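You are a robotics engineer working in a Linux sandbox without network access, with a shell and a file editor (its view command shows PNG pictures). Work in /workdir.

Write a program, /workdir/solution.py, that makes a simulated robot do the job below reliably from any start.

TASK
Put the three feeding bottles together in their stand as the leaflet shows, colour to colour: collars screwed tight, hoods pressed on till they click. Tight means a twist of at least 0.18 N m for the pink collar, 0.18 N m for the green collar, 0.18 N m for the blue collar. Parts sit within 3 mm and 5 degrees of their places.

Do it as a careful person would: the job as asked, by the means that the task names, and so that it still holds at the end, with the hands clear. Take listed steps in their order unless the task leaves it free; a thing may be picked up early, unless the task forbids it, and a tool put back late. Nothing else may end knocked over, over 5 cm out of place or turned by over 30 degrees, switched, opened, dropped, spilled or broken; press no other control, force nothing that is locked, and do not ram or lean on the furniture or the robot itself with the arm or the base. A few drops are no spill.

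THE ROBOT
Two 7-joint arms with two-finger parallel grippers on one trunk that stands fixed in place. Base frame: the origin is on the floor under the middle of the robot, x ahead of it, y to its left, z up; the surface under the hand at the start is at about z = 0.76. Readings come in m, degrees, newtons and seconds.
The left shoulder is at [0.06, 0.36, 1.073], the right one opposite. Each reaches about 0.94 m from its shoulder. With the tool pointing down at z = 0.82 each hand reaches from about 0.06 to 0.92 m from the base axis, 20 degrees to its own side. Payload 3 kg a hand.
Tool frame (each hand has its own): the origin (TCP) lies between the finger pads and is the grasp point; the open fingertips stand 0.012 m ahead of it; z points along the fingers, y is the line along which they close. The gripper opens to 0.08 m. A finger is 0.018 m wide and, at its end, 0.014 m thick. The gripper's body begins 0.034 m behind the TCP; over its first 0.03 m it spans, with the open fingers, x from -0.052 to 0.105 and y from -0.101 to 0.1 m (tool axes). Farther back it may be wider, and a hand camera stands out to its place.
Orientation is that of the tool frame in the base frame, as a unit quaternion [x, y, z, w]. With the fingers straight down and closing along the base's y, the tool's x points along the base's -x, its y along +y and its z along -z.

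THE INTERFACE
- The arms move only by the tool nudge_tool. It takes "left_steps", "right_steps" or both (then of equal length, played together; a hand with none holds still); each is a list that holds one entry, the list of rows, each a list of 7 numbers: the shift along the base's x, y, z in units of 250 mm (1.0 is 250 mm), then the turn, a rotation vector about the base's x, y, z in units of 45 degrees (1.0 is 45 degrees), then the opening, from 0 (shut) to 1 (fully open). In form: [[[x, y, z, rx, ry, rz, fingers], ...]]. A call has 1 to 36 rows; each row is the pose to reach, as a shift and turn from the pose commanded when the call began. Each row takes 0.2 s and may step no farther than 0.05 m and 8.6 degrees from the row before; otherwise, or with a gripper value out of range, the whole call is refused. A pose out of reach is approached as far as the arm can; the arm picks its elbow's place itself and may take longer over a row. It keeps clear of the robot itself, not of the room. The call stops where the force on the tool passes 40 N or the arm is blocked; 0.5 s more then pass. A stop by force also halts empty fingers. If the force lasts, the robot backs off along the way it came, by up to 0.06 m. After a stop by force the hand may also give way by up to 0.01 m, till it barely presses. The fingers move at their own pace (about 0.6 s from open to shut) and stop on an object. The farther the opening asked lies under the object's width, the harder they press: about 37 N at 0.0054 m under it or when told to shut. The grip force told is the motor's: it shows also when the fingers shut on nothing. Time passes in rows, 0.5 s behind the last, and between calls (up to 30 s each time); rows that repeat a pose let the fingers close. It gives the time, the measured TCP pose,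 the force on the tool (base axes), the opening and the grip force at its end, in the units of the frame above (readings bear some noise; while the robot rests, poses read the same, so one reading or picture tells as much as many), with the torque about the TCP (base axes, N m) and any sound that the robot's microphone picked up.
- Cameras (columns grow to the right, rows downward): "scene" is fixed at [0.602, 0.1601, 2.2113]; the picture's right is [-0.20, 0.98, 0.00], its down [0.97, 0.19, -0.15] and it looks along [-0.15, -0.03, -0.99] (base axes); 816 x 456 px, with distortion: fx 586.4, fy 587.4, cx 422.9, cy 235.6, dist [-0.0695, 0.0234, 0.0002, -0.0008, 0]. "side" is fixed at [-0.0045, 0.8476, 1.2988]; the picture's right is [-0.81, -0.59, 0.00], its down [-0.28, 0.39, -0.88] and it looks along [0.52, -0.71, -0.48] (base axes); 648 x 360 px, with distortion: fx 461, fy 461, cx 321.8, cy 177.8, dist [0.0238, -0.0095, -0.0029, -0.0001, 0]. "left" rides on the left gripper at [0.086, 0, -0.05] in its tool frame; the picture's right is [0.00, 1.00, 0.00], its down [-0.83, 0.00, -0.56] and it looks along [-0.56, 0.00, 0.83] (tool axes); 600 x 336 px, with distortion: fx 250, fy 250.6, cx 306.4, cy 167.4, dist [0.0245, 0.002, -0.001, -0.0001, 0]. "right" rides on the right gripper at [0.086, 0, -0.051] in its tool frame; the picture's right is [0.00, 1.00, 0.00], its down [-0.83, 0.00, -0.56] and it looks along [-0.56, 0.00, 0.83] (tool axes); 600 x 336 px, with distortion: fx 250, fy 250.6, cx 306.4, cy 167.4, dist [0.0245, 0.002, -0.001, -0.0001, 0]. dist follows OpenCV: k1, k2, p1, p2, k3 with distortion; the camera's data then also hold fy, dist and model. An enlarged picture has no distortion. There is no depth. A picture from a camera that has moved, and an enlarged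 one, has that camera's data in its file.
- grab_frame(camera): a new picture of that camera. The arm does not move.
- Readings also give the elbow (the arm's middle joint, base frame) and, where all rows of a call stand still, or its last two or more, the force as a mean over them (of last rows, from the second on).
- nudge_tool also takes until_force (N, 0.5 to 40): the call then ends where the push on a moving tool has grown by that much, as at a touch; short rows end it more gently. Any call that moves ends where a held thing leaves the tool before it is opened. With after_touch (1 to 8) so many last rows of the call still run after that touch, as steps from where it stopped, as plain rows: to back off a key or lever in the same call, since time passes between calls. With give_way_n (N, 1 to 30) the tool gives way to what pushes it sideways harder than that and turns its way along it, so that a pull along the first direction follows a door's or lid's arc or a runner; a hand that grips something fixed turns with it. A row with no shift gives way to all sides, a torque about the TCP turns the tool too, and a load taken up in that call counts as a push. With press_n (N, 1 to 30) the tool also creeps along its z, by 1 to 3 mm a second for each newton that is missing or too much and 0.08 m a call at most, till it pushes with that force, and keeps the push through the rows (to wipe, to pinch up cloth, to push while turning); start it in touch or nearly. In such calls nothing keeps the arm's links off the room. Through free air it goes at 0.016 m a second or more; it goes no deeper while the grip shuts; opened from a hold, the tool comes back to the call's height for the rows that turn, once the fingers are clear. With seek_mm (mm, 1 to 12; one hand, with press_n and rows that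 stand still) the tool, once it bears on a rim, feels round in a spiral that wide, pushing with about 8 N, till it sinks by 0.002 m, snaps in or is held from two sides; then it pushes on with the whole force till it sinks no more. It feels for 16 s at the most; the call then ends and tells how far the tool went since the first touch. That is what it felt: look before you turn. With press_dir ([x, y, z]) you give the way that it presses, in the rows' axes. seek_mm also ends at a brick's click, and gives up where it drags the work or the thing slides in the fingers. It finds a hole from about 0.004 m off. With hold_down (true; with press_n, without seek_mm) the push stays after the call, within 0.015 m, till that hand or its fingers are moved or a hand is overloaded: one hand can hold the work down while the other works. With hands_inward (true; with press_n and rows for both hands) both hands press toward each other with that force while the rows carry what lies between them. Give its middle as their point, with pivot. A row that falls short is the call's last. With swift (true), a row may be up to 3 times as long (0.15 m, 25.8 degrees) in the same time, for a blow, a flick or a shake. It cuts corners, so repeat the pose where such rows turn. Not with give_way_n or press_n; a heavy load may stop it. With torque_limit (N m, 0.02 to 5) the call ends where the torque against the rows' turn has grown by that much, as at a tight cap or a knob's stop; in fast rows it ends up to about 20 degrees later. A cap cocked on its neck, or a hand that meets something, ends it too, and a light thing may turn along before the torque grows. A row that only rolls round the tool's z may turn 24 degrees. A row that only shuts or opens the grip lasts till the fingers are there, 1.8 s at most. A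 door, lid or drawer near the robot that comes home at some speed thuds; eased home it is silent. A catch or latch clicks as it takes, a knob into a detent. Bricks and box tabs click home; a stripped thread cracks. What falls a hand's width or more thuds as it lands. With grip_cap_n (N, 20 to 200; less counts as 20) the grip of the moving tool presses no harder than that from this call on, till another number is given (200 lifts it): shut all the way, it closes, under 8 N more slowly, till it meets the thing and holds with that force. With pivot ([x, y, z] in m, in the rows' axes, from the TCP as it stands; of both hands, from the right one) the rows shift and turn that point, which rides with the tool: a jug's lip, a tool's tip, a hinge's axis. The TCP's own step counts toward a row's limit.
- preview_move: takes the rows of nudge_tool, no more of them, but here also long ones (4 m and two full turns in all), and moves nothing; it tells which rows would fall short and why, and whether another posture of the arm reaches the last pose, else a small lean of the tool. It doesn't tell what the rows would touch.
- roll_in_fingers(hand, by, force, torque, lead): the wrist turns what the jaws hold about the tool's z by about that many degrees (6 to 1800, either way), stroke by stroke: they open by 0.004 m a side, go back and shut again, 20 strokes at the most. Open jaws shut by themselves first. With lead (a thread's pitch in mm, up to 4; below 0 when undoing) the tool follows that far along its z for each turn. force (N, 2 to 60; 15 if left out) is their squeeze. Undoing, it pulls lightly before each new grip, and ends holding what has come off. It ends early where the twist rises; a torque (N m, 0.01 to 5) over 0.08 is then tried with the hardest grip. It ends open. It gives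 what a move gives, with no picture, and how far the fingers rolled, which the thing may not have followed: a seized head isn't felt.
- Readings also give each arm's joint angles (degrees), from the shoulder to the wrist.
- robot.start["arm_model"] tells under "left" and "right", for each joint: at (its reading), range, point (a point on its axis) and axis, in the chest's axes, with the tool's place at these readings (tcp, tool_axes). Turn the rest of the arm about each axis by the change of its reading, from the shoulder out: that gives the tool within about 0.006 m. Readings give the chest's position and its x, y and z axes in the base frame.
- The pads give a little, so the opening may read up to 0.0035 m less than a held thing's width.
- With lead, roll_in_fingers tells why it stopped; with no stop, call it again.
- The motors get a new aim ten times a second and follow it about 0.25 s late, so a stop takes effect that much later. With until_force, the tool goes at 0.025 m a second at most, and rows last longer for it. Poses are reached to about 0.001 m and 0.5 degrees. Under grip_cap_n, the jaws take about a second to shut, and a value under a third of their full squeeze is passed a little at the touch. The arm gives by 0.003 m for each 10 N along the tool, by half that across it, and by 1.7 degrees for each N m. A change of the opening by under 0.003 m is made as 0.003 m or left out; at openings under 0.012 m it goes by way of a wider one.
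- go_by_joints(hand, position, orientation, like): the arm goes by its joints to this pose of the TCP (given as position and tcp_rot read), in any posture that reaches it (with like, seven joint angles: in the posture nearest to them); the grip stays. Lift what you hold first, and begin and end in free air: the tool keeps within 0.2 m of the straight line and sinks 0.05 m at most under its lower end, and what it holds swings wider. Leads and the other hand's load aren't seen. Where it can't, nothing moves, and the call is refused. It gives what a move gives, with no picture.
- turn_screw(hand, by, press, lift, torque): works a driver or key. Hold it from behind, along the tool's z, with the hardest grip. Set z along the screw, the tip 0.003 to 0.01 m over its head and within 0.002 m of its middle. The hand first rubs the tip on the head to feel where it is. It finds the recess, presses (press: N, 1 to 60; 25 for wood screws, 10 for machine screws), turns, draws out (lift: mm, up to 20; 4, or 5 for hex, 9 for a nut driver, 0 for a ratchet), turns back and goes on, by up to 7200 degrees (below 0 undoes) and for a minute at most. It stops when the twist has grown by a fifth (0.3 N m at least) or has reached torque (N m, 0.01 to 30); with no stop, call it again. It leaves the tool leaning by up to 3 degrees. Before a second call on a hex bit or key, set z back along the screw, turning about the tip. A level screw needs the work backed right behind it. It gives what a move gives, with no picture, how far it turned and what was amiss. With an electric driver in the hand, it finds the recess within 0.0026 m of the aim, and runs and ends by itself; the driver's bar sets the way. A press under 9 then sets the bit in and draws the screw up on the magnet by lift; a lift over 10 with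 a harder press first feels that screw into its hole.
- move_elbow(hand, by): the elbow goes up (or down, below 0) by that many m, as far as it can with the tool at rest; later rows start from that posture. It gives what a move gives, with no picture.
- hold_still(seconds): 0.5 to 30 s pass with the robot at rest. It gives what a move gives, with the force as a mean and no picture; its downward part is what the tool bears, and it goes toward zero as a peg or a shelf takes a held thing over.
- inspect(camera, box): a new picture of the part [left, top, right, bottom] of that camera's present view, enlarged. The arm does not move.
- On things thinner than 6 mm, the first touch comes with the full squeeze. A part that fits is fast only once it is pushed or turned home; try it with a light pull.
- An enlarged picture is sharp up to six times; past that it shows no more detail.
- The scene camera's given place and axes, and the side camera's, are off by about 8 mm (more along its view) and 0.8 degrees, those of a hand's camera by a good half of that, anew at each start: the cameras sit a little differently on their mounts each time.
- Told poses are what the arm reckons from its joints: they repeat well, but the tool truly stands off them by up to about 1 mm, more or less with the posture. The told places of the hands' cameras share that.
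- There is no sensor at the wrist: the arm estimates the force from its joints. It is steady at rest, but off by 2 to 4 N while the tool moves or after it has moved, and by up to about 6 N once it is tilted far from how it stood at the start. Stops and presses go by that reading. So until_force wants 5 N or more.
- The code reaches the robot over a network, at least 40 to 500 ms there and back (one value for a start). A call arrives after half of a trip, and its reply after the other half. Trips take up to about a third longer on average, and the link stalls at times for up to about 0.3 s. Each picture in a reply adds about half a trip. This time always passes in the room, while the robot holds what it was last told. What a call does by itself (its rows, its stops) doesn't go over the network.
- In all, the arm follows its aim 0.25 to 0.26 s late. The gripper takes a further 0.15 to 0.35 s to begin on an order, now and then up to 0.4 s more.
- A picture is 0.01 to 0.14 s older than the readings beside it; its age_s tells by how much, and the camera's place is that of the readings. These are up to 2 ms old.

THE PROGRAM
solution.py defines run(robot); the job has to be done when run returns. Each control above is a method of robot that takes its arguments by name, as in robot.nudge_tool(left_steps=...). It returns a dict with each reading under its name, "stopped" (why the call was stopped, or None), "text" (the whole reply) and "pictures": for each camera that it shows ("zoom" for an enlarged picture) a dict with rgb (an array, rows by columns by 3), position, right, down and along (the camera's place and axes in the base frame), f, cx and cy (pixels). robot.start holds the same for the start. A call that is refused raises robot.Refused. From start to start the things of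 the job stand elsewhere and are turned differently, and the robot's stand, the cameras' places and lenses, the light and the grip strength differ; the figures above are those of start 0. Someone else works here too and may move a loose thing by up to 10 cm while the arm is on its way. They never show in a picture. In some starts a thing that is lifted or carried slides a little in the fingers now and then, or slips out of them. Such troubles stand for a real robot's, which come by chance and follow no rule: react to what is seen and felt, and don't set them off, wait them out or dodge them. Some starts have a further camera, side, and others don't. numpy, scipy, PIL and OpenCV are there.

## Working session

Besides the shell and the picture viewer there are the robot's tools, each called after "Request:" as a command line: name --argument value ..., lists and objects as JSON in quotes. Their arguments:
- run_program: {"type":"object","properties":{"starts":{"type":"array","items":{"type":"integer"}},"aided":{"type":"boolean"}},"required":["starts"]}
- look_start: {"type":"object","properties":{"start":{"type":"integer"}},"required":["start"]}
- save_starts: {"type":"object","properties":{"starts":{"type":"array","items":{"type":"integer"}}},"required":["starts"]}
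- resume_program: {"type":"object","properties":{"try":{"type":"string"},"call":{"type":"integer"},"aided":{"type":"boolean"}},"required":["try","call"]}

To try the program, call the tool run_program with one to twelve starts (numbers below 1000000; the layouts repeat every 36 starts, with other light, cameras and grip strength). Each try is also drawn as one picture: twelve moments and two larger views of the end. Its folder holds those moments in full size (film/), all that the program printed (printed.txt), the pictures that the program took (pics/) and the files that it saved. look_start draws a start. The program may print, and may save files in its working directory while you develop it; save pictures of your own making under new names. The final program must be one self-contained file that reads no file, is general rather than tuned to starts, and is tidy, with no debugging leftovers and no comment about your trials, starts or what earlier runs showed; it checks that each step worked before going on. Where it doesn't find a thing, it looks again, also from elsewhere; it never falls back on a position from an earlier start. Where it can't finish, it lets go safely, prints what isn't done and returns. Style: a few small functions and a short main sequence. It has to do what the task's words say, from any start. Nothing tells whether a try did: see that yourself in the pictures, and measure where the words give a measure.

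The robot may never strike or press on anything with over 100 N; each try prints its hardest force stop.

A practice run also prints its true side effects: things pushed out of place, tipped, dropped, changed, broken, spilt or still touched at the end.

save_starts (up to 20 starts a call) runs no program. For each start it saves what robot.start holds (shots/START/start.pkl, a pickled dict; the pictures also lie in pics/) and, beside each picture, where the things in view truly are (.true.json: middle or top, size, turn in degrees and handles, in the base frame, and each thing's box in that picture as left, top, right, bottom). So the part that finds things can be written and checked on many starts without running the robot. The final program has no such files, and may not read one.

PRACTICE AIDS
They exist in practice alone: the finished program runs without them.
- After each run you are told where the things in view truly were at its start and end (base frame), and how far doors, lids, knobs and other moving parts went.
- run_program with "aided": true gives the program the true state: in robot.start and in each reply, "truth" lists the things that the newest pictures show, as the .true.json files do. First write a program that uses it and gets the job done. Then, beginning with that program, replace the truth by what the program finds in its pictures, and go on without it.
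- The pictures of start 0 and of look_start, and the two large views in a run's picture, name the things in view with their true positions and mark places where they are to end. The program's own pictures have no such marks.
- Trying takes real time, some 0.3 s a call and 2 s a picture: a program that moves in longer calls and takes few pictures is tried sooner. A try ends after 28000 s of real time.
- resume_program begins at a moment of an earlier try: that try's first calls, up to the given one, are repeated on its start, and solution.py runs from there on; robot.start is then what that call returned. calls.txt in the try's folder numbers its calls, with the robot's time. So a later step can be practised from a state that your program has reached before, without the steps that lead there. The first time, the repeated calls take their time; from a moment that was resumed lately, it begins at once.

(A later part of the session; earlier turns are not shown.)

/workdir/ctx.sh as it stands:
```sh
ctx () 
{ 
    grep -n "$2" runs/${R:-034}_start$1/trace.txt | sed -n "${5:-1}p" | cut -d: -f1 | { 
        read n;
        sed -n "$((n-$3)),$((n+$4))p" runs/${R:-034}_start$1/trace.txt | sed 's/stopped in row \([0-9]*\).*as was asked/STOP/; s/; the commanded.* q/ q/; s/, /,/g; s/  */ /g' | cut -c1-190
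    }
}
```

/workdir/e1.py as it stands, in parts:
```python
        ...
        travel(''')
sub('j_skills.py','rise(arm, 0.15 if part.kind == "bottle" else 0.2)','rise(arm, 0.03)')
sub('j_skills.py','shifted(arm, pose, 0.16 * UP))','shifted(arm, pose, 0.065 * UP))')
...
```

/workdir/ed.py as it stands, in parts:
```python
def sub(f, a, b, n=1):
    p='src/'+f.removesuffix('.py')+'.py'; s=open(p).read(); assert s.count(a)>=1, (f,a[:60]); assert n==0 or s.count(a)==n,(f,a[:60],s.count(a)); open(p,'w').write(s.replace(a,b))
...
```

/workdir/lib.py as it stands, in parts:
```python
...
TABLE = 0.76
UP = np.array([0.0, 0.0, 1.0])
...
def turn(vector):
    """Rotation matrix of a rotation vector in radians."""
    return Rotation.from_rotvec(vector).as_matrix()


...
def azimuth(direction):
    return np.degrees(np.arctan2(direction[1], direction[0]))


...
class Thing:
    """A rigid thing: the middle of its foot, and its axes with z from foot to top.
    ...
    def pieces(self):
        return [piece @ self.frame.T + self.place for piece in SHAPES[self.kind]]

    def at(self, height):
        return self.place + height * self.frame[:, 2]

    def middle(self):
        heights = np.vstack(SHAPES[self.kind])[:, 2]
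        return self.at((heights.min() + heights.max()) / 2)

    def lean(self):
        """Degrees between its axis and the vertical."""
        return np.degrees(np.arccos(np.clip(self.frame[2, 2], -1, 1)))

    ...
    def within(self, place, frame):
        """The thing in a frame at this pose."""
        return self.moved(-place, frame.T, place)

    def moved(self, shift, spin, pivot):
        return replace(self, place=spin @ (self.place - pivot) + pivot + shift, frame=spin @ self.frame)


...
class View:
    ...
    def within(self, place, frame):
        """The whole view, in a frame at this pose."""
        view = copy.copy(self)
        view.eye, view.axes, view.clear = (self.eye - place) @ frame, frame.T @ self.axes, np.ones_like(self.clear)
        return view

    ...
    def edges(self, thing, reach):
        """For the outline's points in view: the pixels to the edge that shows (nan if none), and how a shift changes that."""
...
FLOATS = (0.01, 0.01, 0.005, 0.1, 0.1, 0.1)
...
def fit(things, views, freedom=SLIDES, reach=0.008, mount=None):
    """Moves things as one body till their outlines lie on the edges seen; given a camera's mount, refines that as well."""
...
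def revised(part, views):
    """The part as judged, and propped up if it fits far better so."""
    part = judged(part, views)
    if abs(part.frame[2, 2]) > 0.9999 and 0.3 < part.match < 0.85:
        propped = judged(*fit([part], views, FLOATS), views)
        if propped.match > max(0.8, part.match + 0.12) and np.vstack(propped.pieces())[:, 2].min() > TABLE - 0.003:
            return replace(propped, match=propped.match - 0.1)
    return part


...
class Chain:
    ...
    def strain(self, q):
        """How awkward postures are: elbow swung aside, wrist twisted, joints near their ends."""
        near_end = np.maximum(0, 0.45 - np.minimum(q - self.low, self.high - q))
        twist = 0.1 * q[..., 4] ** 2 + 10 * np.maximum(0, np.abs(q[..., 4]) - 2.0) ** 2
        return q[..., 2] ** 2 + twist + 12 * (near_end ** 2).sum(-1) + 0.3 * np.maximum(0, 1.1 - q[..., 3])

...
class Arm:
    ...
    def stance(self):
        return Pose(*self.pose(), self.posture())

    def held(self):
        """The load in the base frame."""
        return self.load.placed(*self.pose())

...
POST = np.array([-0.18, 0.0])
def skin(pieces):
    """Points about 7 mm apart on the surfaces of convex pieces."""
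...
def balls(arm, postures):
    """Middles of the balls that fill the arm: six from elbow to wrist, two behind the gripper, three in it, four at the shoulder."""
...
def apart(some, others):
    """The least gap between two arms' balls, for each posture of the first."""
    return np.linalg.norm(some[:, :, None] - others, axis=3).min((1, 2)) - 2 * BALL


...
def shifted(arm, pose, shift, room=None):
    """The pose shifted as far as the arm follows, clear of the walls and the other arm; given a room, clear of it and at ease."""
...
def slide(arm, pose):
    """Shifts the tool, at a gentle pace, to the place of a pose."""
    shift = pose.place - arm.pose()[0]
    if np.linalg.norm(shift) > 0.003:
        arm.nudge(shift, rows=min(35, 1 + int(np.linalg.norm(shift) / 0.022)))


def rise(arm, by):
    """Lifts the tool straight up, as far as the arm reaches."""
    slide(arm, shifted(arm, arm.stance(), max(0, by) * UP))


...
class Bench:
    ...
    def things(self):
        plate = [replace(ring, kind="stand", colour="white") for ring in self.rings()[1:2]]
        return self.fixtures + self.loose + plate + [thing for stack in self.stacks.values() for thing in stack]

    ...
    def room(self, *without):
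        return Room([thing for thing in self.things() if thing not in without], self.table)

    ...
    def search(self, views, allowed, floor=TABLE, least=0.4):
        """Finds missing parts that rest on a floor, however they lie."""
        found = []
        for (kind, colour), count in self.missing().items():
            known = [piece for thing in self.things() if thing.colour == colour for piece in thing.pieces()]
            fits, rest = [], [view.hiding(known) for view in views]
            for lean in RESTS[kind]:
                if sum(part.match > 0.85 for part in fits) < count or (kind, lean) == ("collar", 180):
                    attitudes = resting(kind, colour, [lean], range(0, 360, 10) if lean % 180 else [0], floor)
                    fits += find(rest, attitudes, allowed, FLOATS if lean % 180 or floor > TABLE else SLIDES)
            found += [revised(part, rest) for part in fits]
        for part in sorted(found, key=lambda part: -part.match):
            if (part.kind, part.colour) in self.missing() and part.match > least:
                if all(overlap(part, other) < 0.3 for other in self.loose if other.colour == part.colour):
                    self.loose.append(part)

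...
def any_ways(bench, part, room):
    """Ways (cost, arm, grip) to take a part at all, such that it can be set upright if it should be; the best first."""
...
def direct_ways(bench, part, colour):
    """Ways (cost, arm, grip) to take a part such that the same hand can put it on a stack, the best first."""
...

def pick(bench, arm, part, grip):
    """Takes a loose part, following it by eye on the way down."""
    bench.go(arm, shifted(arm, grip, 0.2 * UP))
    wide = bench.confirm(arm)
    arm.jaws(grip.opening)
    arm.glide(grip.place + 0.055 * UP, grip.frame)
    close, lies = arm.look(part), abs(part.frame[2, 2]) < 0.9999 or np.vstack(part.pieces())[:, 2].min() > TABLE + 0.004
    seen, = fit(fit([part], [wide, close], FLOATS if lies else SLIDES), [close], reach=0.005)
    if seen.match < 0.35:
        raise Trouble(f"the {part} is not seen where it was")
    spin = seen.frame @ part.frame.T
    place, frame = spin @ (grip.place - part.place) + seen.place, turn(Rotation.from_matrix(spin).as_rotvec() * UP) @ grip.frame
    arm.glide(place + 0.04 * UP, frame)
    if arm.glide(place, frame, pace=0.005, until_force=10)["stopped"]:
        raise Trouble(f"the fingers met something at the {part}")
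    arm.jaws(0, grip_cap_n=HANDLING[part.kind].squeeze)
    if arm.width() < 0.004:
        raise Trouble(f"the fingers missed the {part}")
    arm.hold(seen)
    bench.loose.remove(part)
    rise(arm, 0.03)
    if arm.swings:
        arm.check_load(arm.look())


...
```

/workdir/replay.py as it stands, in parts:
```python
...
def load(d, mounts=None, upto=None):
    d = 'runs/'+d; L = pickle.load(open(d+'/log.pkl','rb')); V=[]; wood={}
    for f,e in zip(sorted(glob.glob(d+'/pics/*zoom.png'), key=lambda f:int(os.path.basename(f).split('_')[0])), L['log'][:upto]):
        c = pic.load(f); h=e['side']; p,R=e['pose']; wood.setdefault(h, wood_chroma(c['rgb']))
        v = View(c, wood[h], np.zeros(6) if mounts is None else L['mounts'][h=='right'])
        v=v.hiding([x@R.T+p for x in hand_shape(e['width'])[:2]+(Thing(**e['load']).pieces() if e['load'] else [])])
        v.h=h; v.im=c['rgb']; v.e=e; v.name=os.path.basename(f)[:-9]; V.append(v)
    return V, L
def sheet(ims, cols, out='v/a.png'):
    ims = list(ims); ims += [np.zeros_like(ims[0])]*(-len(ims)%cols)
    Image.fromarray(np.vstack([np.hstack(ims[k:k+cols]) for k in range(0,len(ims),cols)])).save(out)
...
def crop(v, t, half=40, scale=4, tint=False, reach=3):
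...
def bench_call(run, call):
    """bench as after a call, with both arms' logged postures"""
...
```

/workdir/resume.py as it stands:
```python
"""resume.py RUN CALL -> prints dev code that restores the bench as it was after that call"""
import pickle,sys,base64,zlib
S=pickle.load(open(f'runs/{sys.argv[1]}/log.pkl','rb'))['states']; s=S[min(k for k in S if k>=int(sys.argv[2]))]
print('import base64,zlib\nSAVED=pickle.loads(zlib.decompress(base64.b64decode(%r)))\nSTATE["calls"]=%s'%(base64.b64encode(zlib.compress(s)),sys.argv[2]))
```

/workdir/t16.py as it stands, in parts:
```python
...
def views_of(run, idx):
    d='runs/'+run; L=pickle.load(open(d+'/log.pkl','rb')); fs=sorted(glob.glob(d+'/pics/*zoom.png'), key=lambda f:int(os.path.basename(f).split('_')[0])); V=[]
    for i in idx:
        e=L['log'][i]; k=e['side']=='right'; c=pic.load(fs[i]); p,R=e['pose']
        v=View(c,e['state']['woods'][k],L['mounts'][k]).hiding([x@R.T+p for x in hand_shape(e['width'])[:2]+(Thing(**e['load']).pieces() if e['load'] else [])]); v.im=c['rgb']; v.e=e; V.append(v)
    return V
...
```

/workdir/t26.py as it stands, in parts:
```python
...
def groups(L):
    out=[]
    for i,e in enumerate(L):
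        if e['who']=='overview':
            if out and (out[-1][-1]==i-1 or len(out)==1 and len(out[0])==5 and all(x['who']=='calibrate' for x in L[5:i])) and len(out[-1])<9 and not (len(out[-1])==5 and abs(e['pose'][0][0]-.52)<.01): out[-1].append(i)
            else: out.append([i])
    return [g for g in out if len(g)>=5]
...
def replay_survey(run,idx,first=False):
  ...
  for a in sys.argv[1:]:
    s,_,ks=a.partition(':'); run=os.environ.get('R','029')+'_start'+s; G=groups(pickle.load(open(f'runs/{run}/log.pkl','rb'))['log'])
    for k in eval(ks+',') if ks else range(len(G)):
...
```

```bash
cd /workdir; cat > t47.py <<'E'
from replay import *
b=bench_call('039_start95',474); a=b.arms[1]
def d(q):
    B=balls(a,np.radians([q]))[0]; r=np.linalg.norm(B[:,:2]-POST,axis=1); k=r.argmin()
    return 'post %.3f ball %d'%(r[k],k), B[:2].round(3).tolist(), 'other %.3f'%apart(B[None],a.keep_off)[0]
for q in ([146,47,-81,131,33,45,37],[147,53,-81,135,40,38,36],[153,52,-87,135,37,43,38],[156,71,-117,134,37,43,26],[156,72,-108,137,43,37,27],[138,58,-72,128,47,40,35]): print('ok ',*d(q))
for q in ([153,75,-80,145,65,20,29],[149,61,-81,138,49,32,33],[154,73,-98,139,51,31,28],[155,73,-103,138,47,34,28],[145,67,-76,136,56,30,32]): print('no ',*d(q))
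# closest approach to post in all runs
import re
best=[]
for f in glob.glob('runs/03[4689]_*/trace.txt'):
    Q={'l':[],'r':[]}
    for l in open(f):
        m=re.match(r' *(\d+) +\S+ +([lr]) .*q (\[.*\])',l)
        if m: Q[m[2]].append(eval(m[3]))
    for s,arm in zip('lr',b.arms):
        B=balls(arm,np.radians(Q[s])); r=np.linalg.norm(B[:,:8,:2]-POST,axis=2).min(1); best.append((round(r.min(),3),f[5:-10],s,Q[s][r.argmin()]))
for x in sorted(best)[:8]: print(x)
E
python3 t47.py; grep -A12 "== hold_bottle" runs/039_start95/trace.txt | grep "hold_bottle \[\|== hold" | sed 's/F \[.*\] Tz [^ ]* //' | cut -c1-150
```

```text
ok  post 0.147 ball 0 [[-0.139, -0.141, 1.229], [-0.048, -0.176, 1.33]] other 0.072
ok  post 0.139 ball 0 [[-0.155, -0.137, 1.198], [-0.073, -0.163, 1.308]] other 0.088
ok  post 0.157 ball 0 [[-0.167, -0.156, 1.209], [-0.087, -0.189, 1.319]] other 0.083
ok  post 0.139 ball 0 [[-0.178, -0.139, 1.152], [-0.166, -0.214, 1.27]] other 0.169
ok  post 0.141 ball 0 [[-0.185, -0.141, 1.132], [-0.165, -0.197, 1.258]] other 0.146
ok  post 0.114 ball 0 [[-0.137, -0.106, 1.162], [-0.056, -0.121, 1.275]] other 0.072
no  post 0.146 ball 1 [[-0.2, -0.15, 1.074], [-0.157, -0.145, 1.208]] other 0.143
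no  post 0.137 ball 0 [[-0.175, -0.137, 1.155], [-0.106, -0.152, 1.275]] other 0.101
no  post 0.138 ball 0 [[-0.187, -0.138, 1.11], [-0.159, -0.173, 1.243]] other 0.116
no  post 0.139 ball 0 [[-0.186, -0.139, 1.118], [-0.164, -0.184, 1.248]] other 0.127
no  post 0.122 ball 0 [[-0.17, -0.122, 1.116], [-0.107, -0.124, 1.241]] other 0.110
(np.float64(0.102), '036_start1012', 'r', [129, 68, -67, 125, 14, 15, 79])
(np.float64(0.102), '039_start85', 'r', [129, 66, -64, 131, 39, 8, 52])
(np.float64(0.102), '039_start86', 'r', [128, 66, -62, 130, 46, 5, 43])
(np.float64(0.103), '038_start81', 'r', [132, 66, -74, 131, 62, 8, 20])
(np.float64(0.104), '039_start95', 'l', [135, 67, -63, 147, 33, 4, 69])
(np.float64(0.105), '038_start75', 'r', [132, 62, -59, 136, 61, -1, 28])
(np.float64(0.105), '039_start90', 'r', [130, 67, -74, 125, 53, 10, 28])
(np.float64(0.106), '034_start69', 'r', [132, 64, -76, 136, 51, 8, 32])
 474  967.7 == hold_bottle right cost 2.6 open 0.072 blue bottle
 493 1008.1 == hold_bottle right cost 2.6 open 0.072 blue bottle
 517 1063.5 == hold_bottle right cost 2.8 open 0.072 blue bottle
 544 1123.6 == hold_bottle left cost 3.2 open 0.072 blue bottle
 577 1210.1 == hold_bottle right cost 2.8 open 0.072 green bottle
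 609 1285.5 == hold_bottle right cost 1.7 open 0.072 pink bottle
```

```bash
cd /workdir; cat > t48.py <<'E'
from replay import *
for call in (328,345):
    b=bench_call('039_start85',call); p=[p for p in b.loose if str(p)=='pink collar'][0]
    print(call,p.place,p.lean(),p.match,[(f.kind,f.place.round(4),round(azimuth(f.frame[:,0]),1),round(f.match,2)) for f in b.fixtures])
    print([(round(c,2),a.side) for c,a,g in any_ways(b,p,b.room(p))],[(round(c,2),a.side) for c,a,g in direct_ways(b,p,'pink')])
E
python3 t48.py; . ./ctx.sh; R=039 ctx 85 "no hand can get" 0 60 | grep -v "seen_top\|revised" | cut -c1-150 | sed 's/F \[.*\] Tz [^ ]* //' | sed -n '12,32p'; grep look runs/039_start85/trace.txt | awk '$1>328 && $1<350 {printf "%s:%s(%s) ", $1,$4,$6}'
```

```text
328 [ 0.62225131 -0.18948629  0.77959472] 134.20509640961572 0.4796610169491526 [('leaflet', array([0.6424, 0.089 , 0.76  ]), np.float64(-2.2), np.float64(0.67)), ('rack', array([0.4047, 0.4406, 0.76  ]), np.float64(-0.2), np.float64(0.69))]
[] []
345 [ 0.63004528 -0.18480391  0.76      ] 8.537736462515939e-07 0.44146341463414634 [('leaflet', array([0.642 , 0.0896, 0.76  ]), np.float64(-2.2), np.float64(0.55)), ('rack', array([0.4047, 0.4407, 0.76  ]), np.float64(-0.1), np.float64(0.71))]
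[(np.float64(1.61), 'right'), (np.float64(3.95), 'right')] [(np.float64(1.83), 'right'), (np.float64(5.16), 'right')]
 338 642.9 r go [0.36,-0.02,1.1703] w 0.0663 q [44,-15,2,119,7,83,44]
 339 642.9 look 82 right overview
 340 645.7 r go [0.3803,-0.3105,1.1705] w 0.0663 q [8,-36,0,137,2,89,8]
 341 645.7 look 83 right overview
 341 645.7 == add collar pink
 341 645.7 == pick right pink collar cost 1.8 open 0.066
 342 653.9 r go [0.6306,-0.1864,0.9783] w 0.0663 q [13,15,0,114,19,54,-104]
 343 653.9 look 84 right confirm
 344 655.6 r jaws [0.6304,-0.1865,0.9786] w 0.0663 q [14,14,0,114,19,54,-104]
 345 658.3 r pick [0.6305,-0.1852,0.8331] w 0.0663 q [15,29,0,116,25,38,-111]
 346 658.3 look 85 right pick
 346 658.3 fit pick pink collar moved [-0.5,-0.8,0.0] turned 0.0 match 0.99 [0.6296,-0.1856,0.7697]
 346 658.3 fit pick pink collar moved [-0.1,0.1,0.0] turned 0.0 match 1.00 [0.6295,-0.1855,0.7697]
 347 660.0 r pick [0.6296,-0.187,0.8184] w 0.0663 q [14,31,0,116,25,36,-110]
 348 662.6 r pick [0.6296,-0.1861,0.7784] w 0.0663 q [13,36,2,115,27,32,-112]
 349 664.7 r jaws [0.6295,-0.1861,0.7784] w 0.0514 q [13,36,2,115,27,32,-112]
 350 666.1 r rise [0.6297,-0.1858,0.8082] w 0.0514 q [14,32,1,116,26,34,-111]
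 350 666.1 == line_up right pink
 351 668.7 r rise [0.6297,-0.1867,0.8492] w 0.0514 q [15,27,-1,117,25,39,-110]
 352 671.3 r rise [0.6297,-0.1861,0.9233] w 0.0514 q [16,19,-2,116,22,46,-106]
 353 674.5 r carry [0.4869,-0.1823,0.9227] w 0.0514 q [18,0,2,144,25,37,-105]
333:79(overview) 335:80(overview) 337:81(overview) 339:82(overview) 341:83(overview) 343:84(confirm) 346:85(pick) 
```

```bash
cd /workdir; python3 - <<'E'
from t16 import *
run='039_start85'; V=views_of(run,[79,81,82,83]); b=bench_call(run,345); p=Thing('collar','pink',np.array([.6295,-.1855,.76]),np.eye(3))
ims=[]
for v in V:
    v.rgb=v.im; ims.append(crop(v,p,30,6)); 
for v in V: ims.append(crop(v,p,30,6,True))
sheet(ims,4)
for v in V: print(len(v.edges(p,2)[0]), fit([p],[v])[0].match)
E
```

```text
49 0.3877551020408163
50 1.0
41 1.0
40 1.0
```

View /workdir/v/a.png

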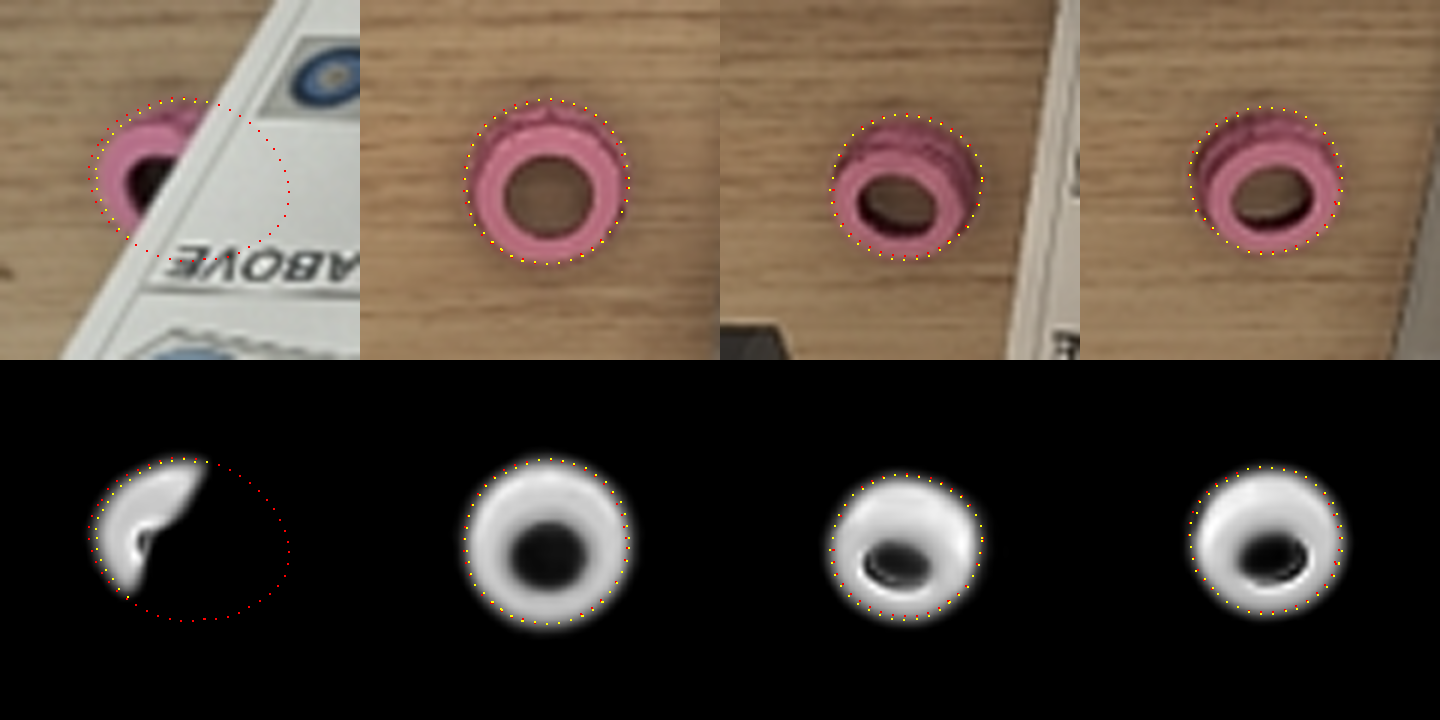

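```bash
cd /workdir; cp -r src src_bak_039; python3 - <<'E'
from ed import *
sub('d_find', '''        if propped.match > max(0.8, part.match + 0.12) and np.vstack(propped.pieces())[:, 2].min() > TABLE - 0.003:
            return replace(propped, match=propped.match - 0.1)
    return part
''', '''        tipped = abs(propped.lean() - part.lean()) > (8 if part.kind == "bottle" else 5)
        if tipped and propped.match > max(0.8, part.match + 0.12) and np.vstack(propped.pieces())[:, 2].min() > TABLE - 0.003:
            return replace(propped, match=propped.match - 0.1)
    return part


def swivelled(tube, views):
    """The best fit of a tube with its head where it is and its stem, which may be hidden, in any direction."""
    guesses = [tube.moved(0, turn(np.radians(yaw) * UP), tube.at(0.09)) for yaw in range(0, 360, 30)]
    return max((fit([guess], views, FLOATS, 0.014)[0] for guess in guesses), key=lambda seen: seen.match)
''')
sub('h_bench', '''            known = [piece for thing in self.things() if thing.colour == colour for piece in thing.pieces()]
''', '''            known = [piece for thing in self.things() if thing.colour == colour or thing.kind == "leaflet" for piece in thing.pieces()]
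''')
sub('h_bench', '''            found += [revised(part, rest) for part in fits]
''', '''            if kind == "tube" and sum(part.match > 0.75 for part in fits) < count:
                fits += [swivelled(part, rest) for part in fits[:2 * count] if part.match <= 0.75]
            found += [revised(part, rest) for part in fits]
''')
sub('e_chain', '''        twist = 0.1 * q[..., 4] ** 2 + 10 * np.maximum(0, np.abs(q[..., 4]) - 2.0) ** 2
''', '''        twist = 0.1 * q[..., 4] ** 2 + 10 * np.maximum(0, np.abs(q[..., 4]) - 2.0) ** 2 + 20 * np.maximum(0, np.abs(q[..., 0]) - 2.35) ** 2
''')
sub('e_chain', "elbow swung aside, wrist twisted, joints near their ends", "elbow swung aside, wrist or shoulder twisted, joints near their ends")
sub('j_skills', '''def pick(bench, arm, part, grip):''', '''def draw_out(bench, arm):
    """Pulls a load that reaches into an open end of the leaflet out from under it."""
    for leaflet in (thing for thing in bench.fixtures if thing.kind == "leaflet"):
        x, y, _ = skin(arm.held().within(leaflet.place, leaflet.frame).pieces()).T
        inside = (np.abs(x) < 0.085) & (np.abs(y) < 0.22)
        if inside.any() and np.abs(y).max() > 0.21:
            depth = 0.23 - np.abs(y[inside]).min()
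            slide(arm, shifted(arm, arm.stance(), np.sign(y[0]) * depth * leaflet.frame[:, 1] + 0.003 * UP))


def pick(bench, arm, part, grip):''')
sub('j_skills', '''    bench.loose.remove(part)
    rise(arm, 0.03)
''', '''    bench.loose.remove(part)
    draw_out(bench, arm)
    rise(arm, 0.03)
''')
E
./build.sh lib.py; cat > t49.py <<'E'
from t26 import *
run='039_start90'; G=groups(pickle.load(open(f'runs/{run}/log.pkl','rb'))['log'])
for k in (1,2,3):
    b,V=replay_survey(run,G[k]); p=[p for p in b.loose if p.kind=='tube'][0]
    print(p.middle().round(4),round(azimuth(p.frame[:,2])+90),round(p.lean()),p.match, [(round(c,2),a.side,g.opening) for c,a,g in any_ways(b,p,b.room(p))],[(round(c,2),a.side) for c,a,g in direct_ways(b,p,'pink')], b.fixtures[0].place)
E
python3 t49.py
```

```text
90 41 5 [1, 2, 2] [1, 2, 2] 0.97/1 0.97/1 1.00/0    4s
[0.6346 0.3481 0.7734] 180 84 1.0 [(np.float64(0.55), 'left', 0.054), (np.float64(1.17), 'left', 0.054), (np.float64(1.25), 'left', 0.054), (np.float64(1.43), 'left', 0.054), (np.float64(1.93), 'left', 0.054), (np.float64(2.69), 'left', 0.054)] [(np.float64(3.6), 'left'), (np.float64(3.68), 'left'), (np.float64(3.76), 'left'), (np.float64(3.85), 'left'), (np.float64(4.62), 'left'), (np.float64(6.56), 'left')] [0.71006237 0.15204166 0.76      ]
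90 48 9 [1, 2, 2] [1, 2, 2] 0.97/1 0.99/1 1.00/0    6s
[0.6342 0.3479 0.7736] 180 84 1.0 [(np.float64(0.41), 'left', 0.054), (np.float64(0.9), 'left', 0.054), (np.float64(1.21), 'left', 0.054), (np.float64(1.42), 'left', 0.054), (np.float64(1.55), 'left', 0.054), (np.float64(2.45), 'left', 0.054)] [(np.float64(3.3), 'left'), (np.float64(3.49), 'left'), (np.float64(3.56), 'left'), (np.float64(3.62), 'left'), (np.float64(4.6), 'left'), (np.float64(6.42), 'left')] [0.70972678 0.15210173 0.76      ]
90 59 9 [1, 2, 2] [1, 2, 2] 0.97/1 0.97/0 0.99/1    6s
[0.6341 0.3475 0.7738] 180 84 1.0 [(np.float64(0.44), 'left', 0.054), (np.float64(0.94), 'left', 0.054), (np.float64(1.03), 'left', 0.054), (np.float64(1.25), 'left', 0.054), (np.float64(1.61), 'left', 0.054), (np.float64(2.47), 'left', 0.054)] [(np.float64(3.36), 'left'), (np.float64(3.38), 'left'), (np.float64(3.54), 'left'), (np.float64(3.63), 'left'), (np.float64(4.44), 'left'), (np.float64(6.45), 'left')] [0.70994205 0.1518429  0.76      ]
```

```bash
cd /workdir; wc -l src/*; cat build.sh mk.sh; cat dev_stop.py; free -m
```

```text
   47 src/a_head.py
   79 src/b_shapes.py
  146 src/c_view.py
  111 src/d_find.py
   70 src/e_chain.py
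  163 src/f_arm.py
  182 src/g_room.py
  241 src/h_bench.py
  233 src/i_plan.py
  255 src/j_skills.py
  117 src/k_screw.py
   64 src/m_main.py
 1708 total
#!/bin/sh
# concatenates src/*.py into $1
python3 - "$1" <<'PY'
import glob,sys
open(sys.argv[1],'w').write('\n\n\n'.join(open(f).read().strip('\n') for f in sorted(glob.glob('/workdir/src/*.py')))+'\n')
PY
#!/bin/sh
# mk.sh [RUN CALL]: dev build; with RUN CALL resumes there and runs dev_stop.py
./build.sh lib.py
if [ -n "$1" ]; then (cat lib.py dev_log.py; python3 resume.py $1 $2; cat dev_resume.py dev_stop.py) > solution.py; else cat lib.py dev_log.py > solution.py; fi
python3 -c "import solution"
def dev_run(robot):
    bench = resumed(robot); bench.turn_to((3, "green"))
    for _ in range(3):
        try:
            recover(bench)
            add("collar", bench, "green")
            run_down(bench, "green")
            break
        except (Trouble, robot.Refused) as trouble:
            print("Trouble", trouble); bench.troubles[bench.busy] += 1; bench.turn_to(bench.busy)
               total        used        free      shared  buff/cache   available
Mem:            3984         370        3334          13         527        3614
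Swap:              0           0           0
```

```bash
cd /workdir; cat src/m_main.py src/j_skills.py
```

```text
STEPS = {"place in its ring": partial(add, "bottle"), "vent tube": partial(add, "tube"), "teat": partial(add, "teat"),
         "collar": partial(add, "collar"), "screwed-down collar": run_down, "tight collar": tighten, "hood": partial(add, "hood")}


def recover(bench):
    """Frees the hands, takes them out of the work and looks at the table anew."""
    for arm in bench.arms * 3:
        if arm.load:
            with contextlib.suppress(Trouble):
                back_off(bench.other(arm))
                back_off(arm)
                lay_down(bench, arm)
    withdraw(bench)
    bench.survey()
    empty_hands(bench)


def next_job(bench):
    """Stage and colour of the earliest step that is left and has not failed too often."""
    jobs = zip(map(bench.stage, COLOURS), COLOURS)
    return min((job for job in jobs if job[0] < len(STEPS) and bench.troubles[job] < 6 and job[1] not in bench.gone), default=None)


def work(bench):
    """Does the leaflet's steps in their order, each for all three bottles, going by what is seen to be done."""
    if not bench.busy and bench.troubles[None] < 4:
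        make_room(bench)
    while job := next_job(bench):
        bench.turn_to(job)
        list(STEPS.values())[job[0]](bench, job[1])


def put_aside(bench):
    """Lowers whatever is still held till it touches, and lets it go."""
    for arm in bench.arms:
        if arm.load:
            arm.touch(shifted(arm, arm.stance(), (TABLE - np.vstack(arm.held().pieces())[:, 2].min()) * UP).place)
            let_go(arm, 0.08)


def run(robot):
    bench = Bench(robot)
    for _ in range(30):
        try:
            recover(bench)
            if leaning := [colour for colour in bench.leaning if bench.troubles[colour] < 3]:
                bench.troubles[leaning[0]] += 1
                straighten(bench, leaning[0])
            elif next_job(bench):
                work(bench)
            else:
                break
        except (Trouble, robot.Refused) as trouble:
            print(f"Trouble: {trouble}.")
            bench.troubles[bench.busy] += 1
            bench.turn_to(bench.busy)
    for step in (withdraw, empty_hands, put_aside, withdraw):
        with contextlib.suppress(Trouble, robot.Refused):
            step(bench)
    for colour in COLOURS:
        if colour in bench.gone or colour in bench.leaning:
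            print(f"Not done: the {colour} bottle does not stand upright in its ring.")
        for name in list(STEPS)[bench.stage(colour):][:1]:
            print(f"Not done: the {colour} bottle lacks its {name} and all that comes after.")
def draw_out(bench, arm):
    """Pulls a load that reaches into an open end of the leaflet out from under it."""
    for leaflet in (thing for thing in bench.fixtures if thing.kind == "leaflet"):
        x, y, _ = skin(arm.held().within(leaflet.place, leaflet.frame).pieces()).T
        inside = (np.abs(x) < 0.085) & (np.abs(y) < 0.22)
        if inside.any() and np.abs(y).max() > 0.21:
            depth = 0.23 - np.abs(y[inside]).min()
            slide(arm, shifted(arm, arm.stance(), np.sign(y[0]) * depth * leaflet.frame[:, 1] + 0.003 * UP))


def pick(bench, arm, part, grip):
    """Takes a loose part, following it by eye on the way down."""
    bench.go(arm, shifted(arm, grip, 0.2 * UP))
    wide = bench.confirm(arm)
    arm.jaws(grip.opening)
    arm.glide(grip.place + 0.055 * UP, grip.frame)
    close, lies = arm.look(part), abs(part.frame[2, 2]) < 0.9999 or np.vstack(part.pieces())[:, 2].min() > TABLE + 0.004
    seen, = fit(fit([part], [wide, close], FLOATS if lies else SLIDES), [close], reach=0.005)
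    if seen.match < 0.35:
        raise Trouble(f"the {part} is not seen where it was")
    spin = seen.frame @ part.frame.T
    place, frame = spin @ (grip.place - part.place) + seen.place, turn(Rotation.from_matrix(spin).as_rotvec() * UP) @ grip.frame
    arm.glide(place + 0.04 * UP, frame)
    if arm.glide(place, frame, pace=0.005, until_force=10)["stopped"]:
        raise Trouble(f"the fingers met something at the {part}")
    arm.jaws(0, grip_cap_n=HANDLING[part.kind].squeeze)
    if arm.width() < 0.004:
        raise Trouble(f"the fingers missed the {part}")
    arm.hold(seen)
    bench.loose.remove(part)
    draw_out(bench, arm)
    rise(arm, 0.03)
    if arm.swings:
        arm.check_load(arm.look())


def let_go(arm, opening):
    """Opens the jaws and gives the load as it was let go."""
    part, arm.load = arm.held(), None
    arm.jaws(opening)
    return part


def hand_over(bench, giver, give, take):
    """Passes the load to the other hand, which takes it by its top; gives that arm."""
    taker = bench.other(giver)
    bench.go(giver, give)
    travel(taker, giver, Room(bench.things() + [giver.held()], bench.table), shifted(taker, take, -0.08 * take.frame[:, 2]))
    taker.jaws(0.075)
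    if taker.glide(giver.held().at(HANDLING[giver.load.kind].tips + 0.012), take.frame, pace=0.005, until_force=12)["stopped"]:
        raise Trouble(f"the other hand met something at the {giver.load}")
    taker.jaws(0, grip_cap_n=HANDLING[giver.load.kind].squeeze)
    if taker.width() < 0.6 * HANDLING[giver.load.kind].width:
        raise Trouble(f"the other hand missed the {giver.load}")
    taker.hold(let_go(giver, 0.075))
    taker.swings = False
    slide(giver, shifted(giver, giver.stance(), -0.08 * give.frame[:, 2]))
    return taker


def lay_down(bench, arm):
    """Puts the load on an open spot of the table; if it is upside down, by way of the other hand."""
    if arm.load.frame[2, 2] > 0.6 and arm.load.kind != "tube" and (poses := meeting(bench, arm)):
        arm = hand_over(bench, arm, *poses)
    options = resting_poses(bench, arm, 70) or resting_poses(bench, arm, 30)
    if not options:
        raise Trouble(f"there is no room to put the {arm.load} down")
    pose = min(options, key=lambda option: option[0])[1]
    bench.go(arm, shifted(arm, pose, 0.065 * UP))
    planned = arm.held()
    arm.check_load(bench.confirm(arm))
    if abs(arm.held().lean() - planned.lean()) > 15:
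        raise Trouble(f"the {arm.load} has swung in the fingers")
    arm.glide(pose.place + 0.035 * UP, pose.frame)
    arm.touch(pose.place)
    part = settled(let_go(arm, pose.opening))
    rise(arm, 0.06)
    bench.loose += fit([part], [arm.look(part)], reach=0.015)
    rise(arm, 0.14)


def empty_hands(bench):
    for arm in bench.arms:
        if arm.load:
            lay_down(bench, arm)


def take_anyhow(bench, part):
    """Takes a part by whatever grip there is room for; a neighbour that hems it in is set aside first."""
    empty_hands(bench)
    ways = any_ways(bench, part, bench.room(part))
    if not ways or ways[0][0] > 6:
        for neighbour in sorted(bench.loose, key=lambda other: np.linalg.norm(other.middle() - part.middle()))[1:5]:
            freed, moves = any_ways(bench, part, bench.room(part, neighbour)), any_ways(bench, neighbour, bench.room(neighbour))
            if freed and moves and (not ways or max(freed[0][0], moves[0][0]) < ways[0][0] - 2):
                pick(bench, moves[0][1], neighbour, moves[0][2])
                lay_down(bench, moves[0][1])
                ways = any_ways(bench, part, bench.room(part))
                break
    if not ways:
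        raise Trouble(f"no hand can get at the {part}")
    pick(bench, ways[0][1], part, ways[0][2])
    return ways[0][1]


def make_room(bench):
    """Sets aside the parts that bottles in the stand would hem in."""
    for part in list(bench.loose):
        if part.kind != "bottle" and part in bench.loose:
            later = any_ways(bench, part, foreseen(bench, part.kind).room(part))
            if not later or later[0][0] > 3.5:
                bottles = [other for other in bench.loose if other.kind == "bottle"]
                early = any_ways(bench, part, bench.room(part, *bottles))
                if early and (not later or early[0][0] < later[0][0] - 1.5):
                    lay_down(bench, take_anyhow(bench, part))


def fetch(bench, kind, colour):
    """Gets a part into a hand such that it can go on a stack, and gives that arm."""
    for _ in range(4):
        arm = next((arm for arm in bench.arms if arm.load), None)
        if not arm:
            parts = [part for part in bench.loose if suits(part, kind, colour)]
            if not parts:
                raise Trouble(f"no {kind} for the {colour} bottle is to be seen")
            ways = [(*way, part) for part in parts for way in direct_ways(bench, part, colour)[:1] if way[0] < 5]
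            if ways:
                _, arm, grip, part = min(ways, key=lambda way: way[0])
                pick(bench, arm, part, grip)
            else:
                arm = take_anyhow(bench, min(parts, key=lambda part: min((way[0] for way in any_ways(bench, part, bench.room(part))), default=99)))
        well_held = suits(arm.load, kind, colour) and arm.width() > 0.6 * HANDLING[kind].width and (kind == "tube" or not arm.swings)
        if well_held and any(pose.cost < 6 for pose in standing_poses(bench, arm, colour)):
            return arm
        lay_down(bench, arm)
    raise Trouble(f"the {kind} cannot be held as the {colour} bottle needs it")


def note_top(bench, colour, view):
    """Sees exactly where the top of a stack is, unless the load hides it."""
    stack = bench.stacks[colour]
    known = [landmark_of(stack)] if stack[1:] else bench.rings()
    view = view if stack[1:] else view.hiding(bench.stacked())
    if sum(len(view.edges(thing, 2)[0]) for thing in known) < 30:
        return
    seen = fit(known, [view], reach=0.005)
    if seen[0].match < 0.4:
        raise Trouble(f"the {stack[-1]} is not seen where it was")
    if stack[1:]:
        stack[-1] = replace(stack[-1], place=stack[-1].place + seen[0].place - known[0].place)
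    else:
        bench.note_stand(seen)


def line_up(bench, arm, colour):
    """Brings the load, upright, just over a stack."""
    how, poses = HANDLING[arm.load.kind], standing_poses(bench, arm, colour)
    if not poses:
        raise Trouble(f"the {arm.load} cannot be brought to the {colour} bottle")
    bench.go(arm, shifted(arm, poses[0], (how.clear + 0.035) * UP))
    bench.confirm(arm)
    for _ in range(4):
        view = arm.look(arm.held(), *(bench.rings() if arm.load.kind == "bottle" else [landmark_of(bench.stacks[colour])]))
        if arm.load.kind != "tube":
            note_top(bench, colour, view)
        if not arm.check_load(view) or arm.held().lean() > 15:
            break
        frame = aligning(arm.held().frame[:, 2], UP) @ arm.pose()[1]
        place = destination(bench, arm.load, colour).place - frame @ arm.load.place
        if np.linalg.norm((place - arm.pose()[0]) * LEVEL) < 0.005:
            return arm.glide(place + (how.clear + 0.008) * UP, frame)
        arm.glide(place + (how.clear + 0.025) * UP, frame)
    raise Trouble(f"the {arm.load} does not stay put in the fingers")


def excess(arm):
    """How far the load stands over its seat."""
    return arm.held().place[2] - TABLE - HANDLING[arm.load.kind].seat


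def lower(arm):
    """Lowers the load till it is in its place, or for a collar on its thread; where it catches, it is felt in."""
    kind, how = arm.load.kind, HANDLING[arm.load.kind]
    arm.touch(arm.pose()[0] - (excess(arm) - (how.drop or -0.003)) * UP)
    if excess(arm) > how.enough:
        arm.check_load(arm.look(arm.held()))
    if excess(arm) > how.enough and kind == "collar":
        for angle in (-20, 20):
            arm.press(12, angle)
    if excess(arm) > how.enough and kind not in TINTS:
        arm.press(10, seek_mm=5)
    if excess(arm) > how.enough:
        raise Trouble(f"the {arm.load} does not go home")


def snap(arm, ring):
    """Presses the hood in hand down till it clicks, keeping it over the ring's middle."""
    for force in (24, 27, 30, 30):
        arm.press(force, rows=10, shift=(ring.place - arm.held().place) * LEVEL, torque_limit=2)
        if arm.clicked:
            return
    raise Trouble(f"the {arm.load} did not click")


def verify(bench, arm, colour):
    """Looks at the part last put on a stack."""
    stack = bench.stacks[colour]
    landmark = landmark_of(stack)
    top = np.append(landmark.place[:2], np.vstack(landmark.pieces())[:, 2].max())
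    aims = np.array(list(itertools.product(YAWS, (0, 0.04, 0.08))))
    places = [top + 0.08 * UP - back * heading(yaw) for yaw, back in aims]
    for pose in ranked(arm, bench.room(), places, [pointing(yaw) for yaw in aims[:, 0]], arm.opening, 10 * aims[:, 1])[:1]:
        bench.go(arm, pose)
    seen, = fit([landmark], [arm.look(landmark)])
    shift = seen.place - landmark.place
    if seen.match < 0.4 or np.linalg.norm(shift) > 0.005:
        doubtful = stack.pop() if stack[-1].kind in TINTS else stack[-1]
        raise Trouble(f"the {doubtful} does not sit right over the {stack[0]}")
    stack[-1] = replace(stack[-1], place=stack[-1].place + shift)


def add(kind, bench, colour):
    """Puts the next part on a stack."""
    arm = fetch(bench, kind, colour)
    line_up(bench, arm, colour)
    lower(arm)
    stack = bench.stacks[colour]
    if kind == "hood":
        snap(arm, stack[0])
    part = let_go(arm, HANDLING[kind].opening)
    stack.append(destination(bench, part, colour) if kind not in ("collar", "hood") else seated(kind, stack))
    if kind == "collar":
        stack[-1].place[2] = min(part.place[2], SEAT + 2 * PITCH)
    bench.built.pop(colour, None)
    rise(arm, 0.08)
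    if kind != "collar":
        verify(bench, arm, colour)


def straighten(bench, colour):
    """Sets a bottle upright that leans in its ring."""
    stack, bottle = bench.stacks[colour], bench.leaning[colour]
    height = max(0.108, np.vstack([piece for part in stack for piece in part.pieces()])[:, 2].max() - TABLE - 0.042)
    room, frames = bench.room(*stack), [bottle.frame @ pointing(yaw) for yaw in YAWS]
    ways = [(pose.cost, arm, pose) for arm in bench.arms for pose in ranked(arm, room, [bottle.at(height)] * len(YAWS), frames, 0.072, rise=0.1)]
    if not ways:
        raise Trouble(f"no hand can get at the {bottle}")
    _, arm, grip = min(ways, key=lambda way: way[0])
    bench.go(arm, shifted(arm, grip, 0.1 * bottle.frame[:, 2]))
    arm.jaws(grip.opening)
    arm.touch(grip.place)
    arm.jaws(0, grip_cap_n=30)
    arm.glide(seated("bottle", stack).at(height + 0.001), aligning(bottle.frame[:, 2], UP) @ grip.frame, pace=0.004, until_force=20)
    arm.jaws(grip.opening)
    rise(arm, 0.1)
```

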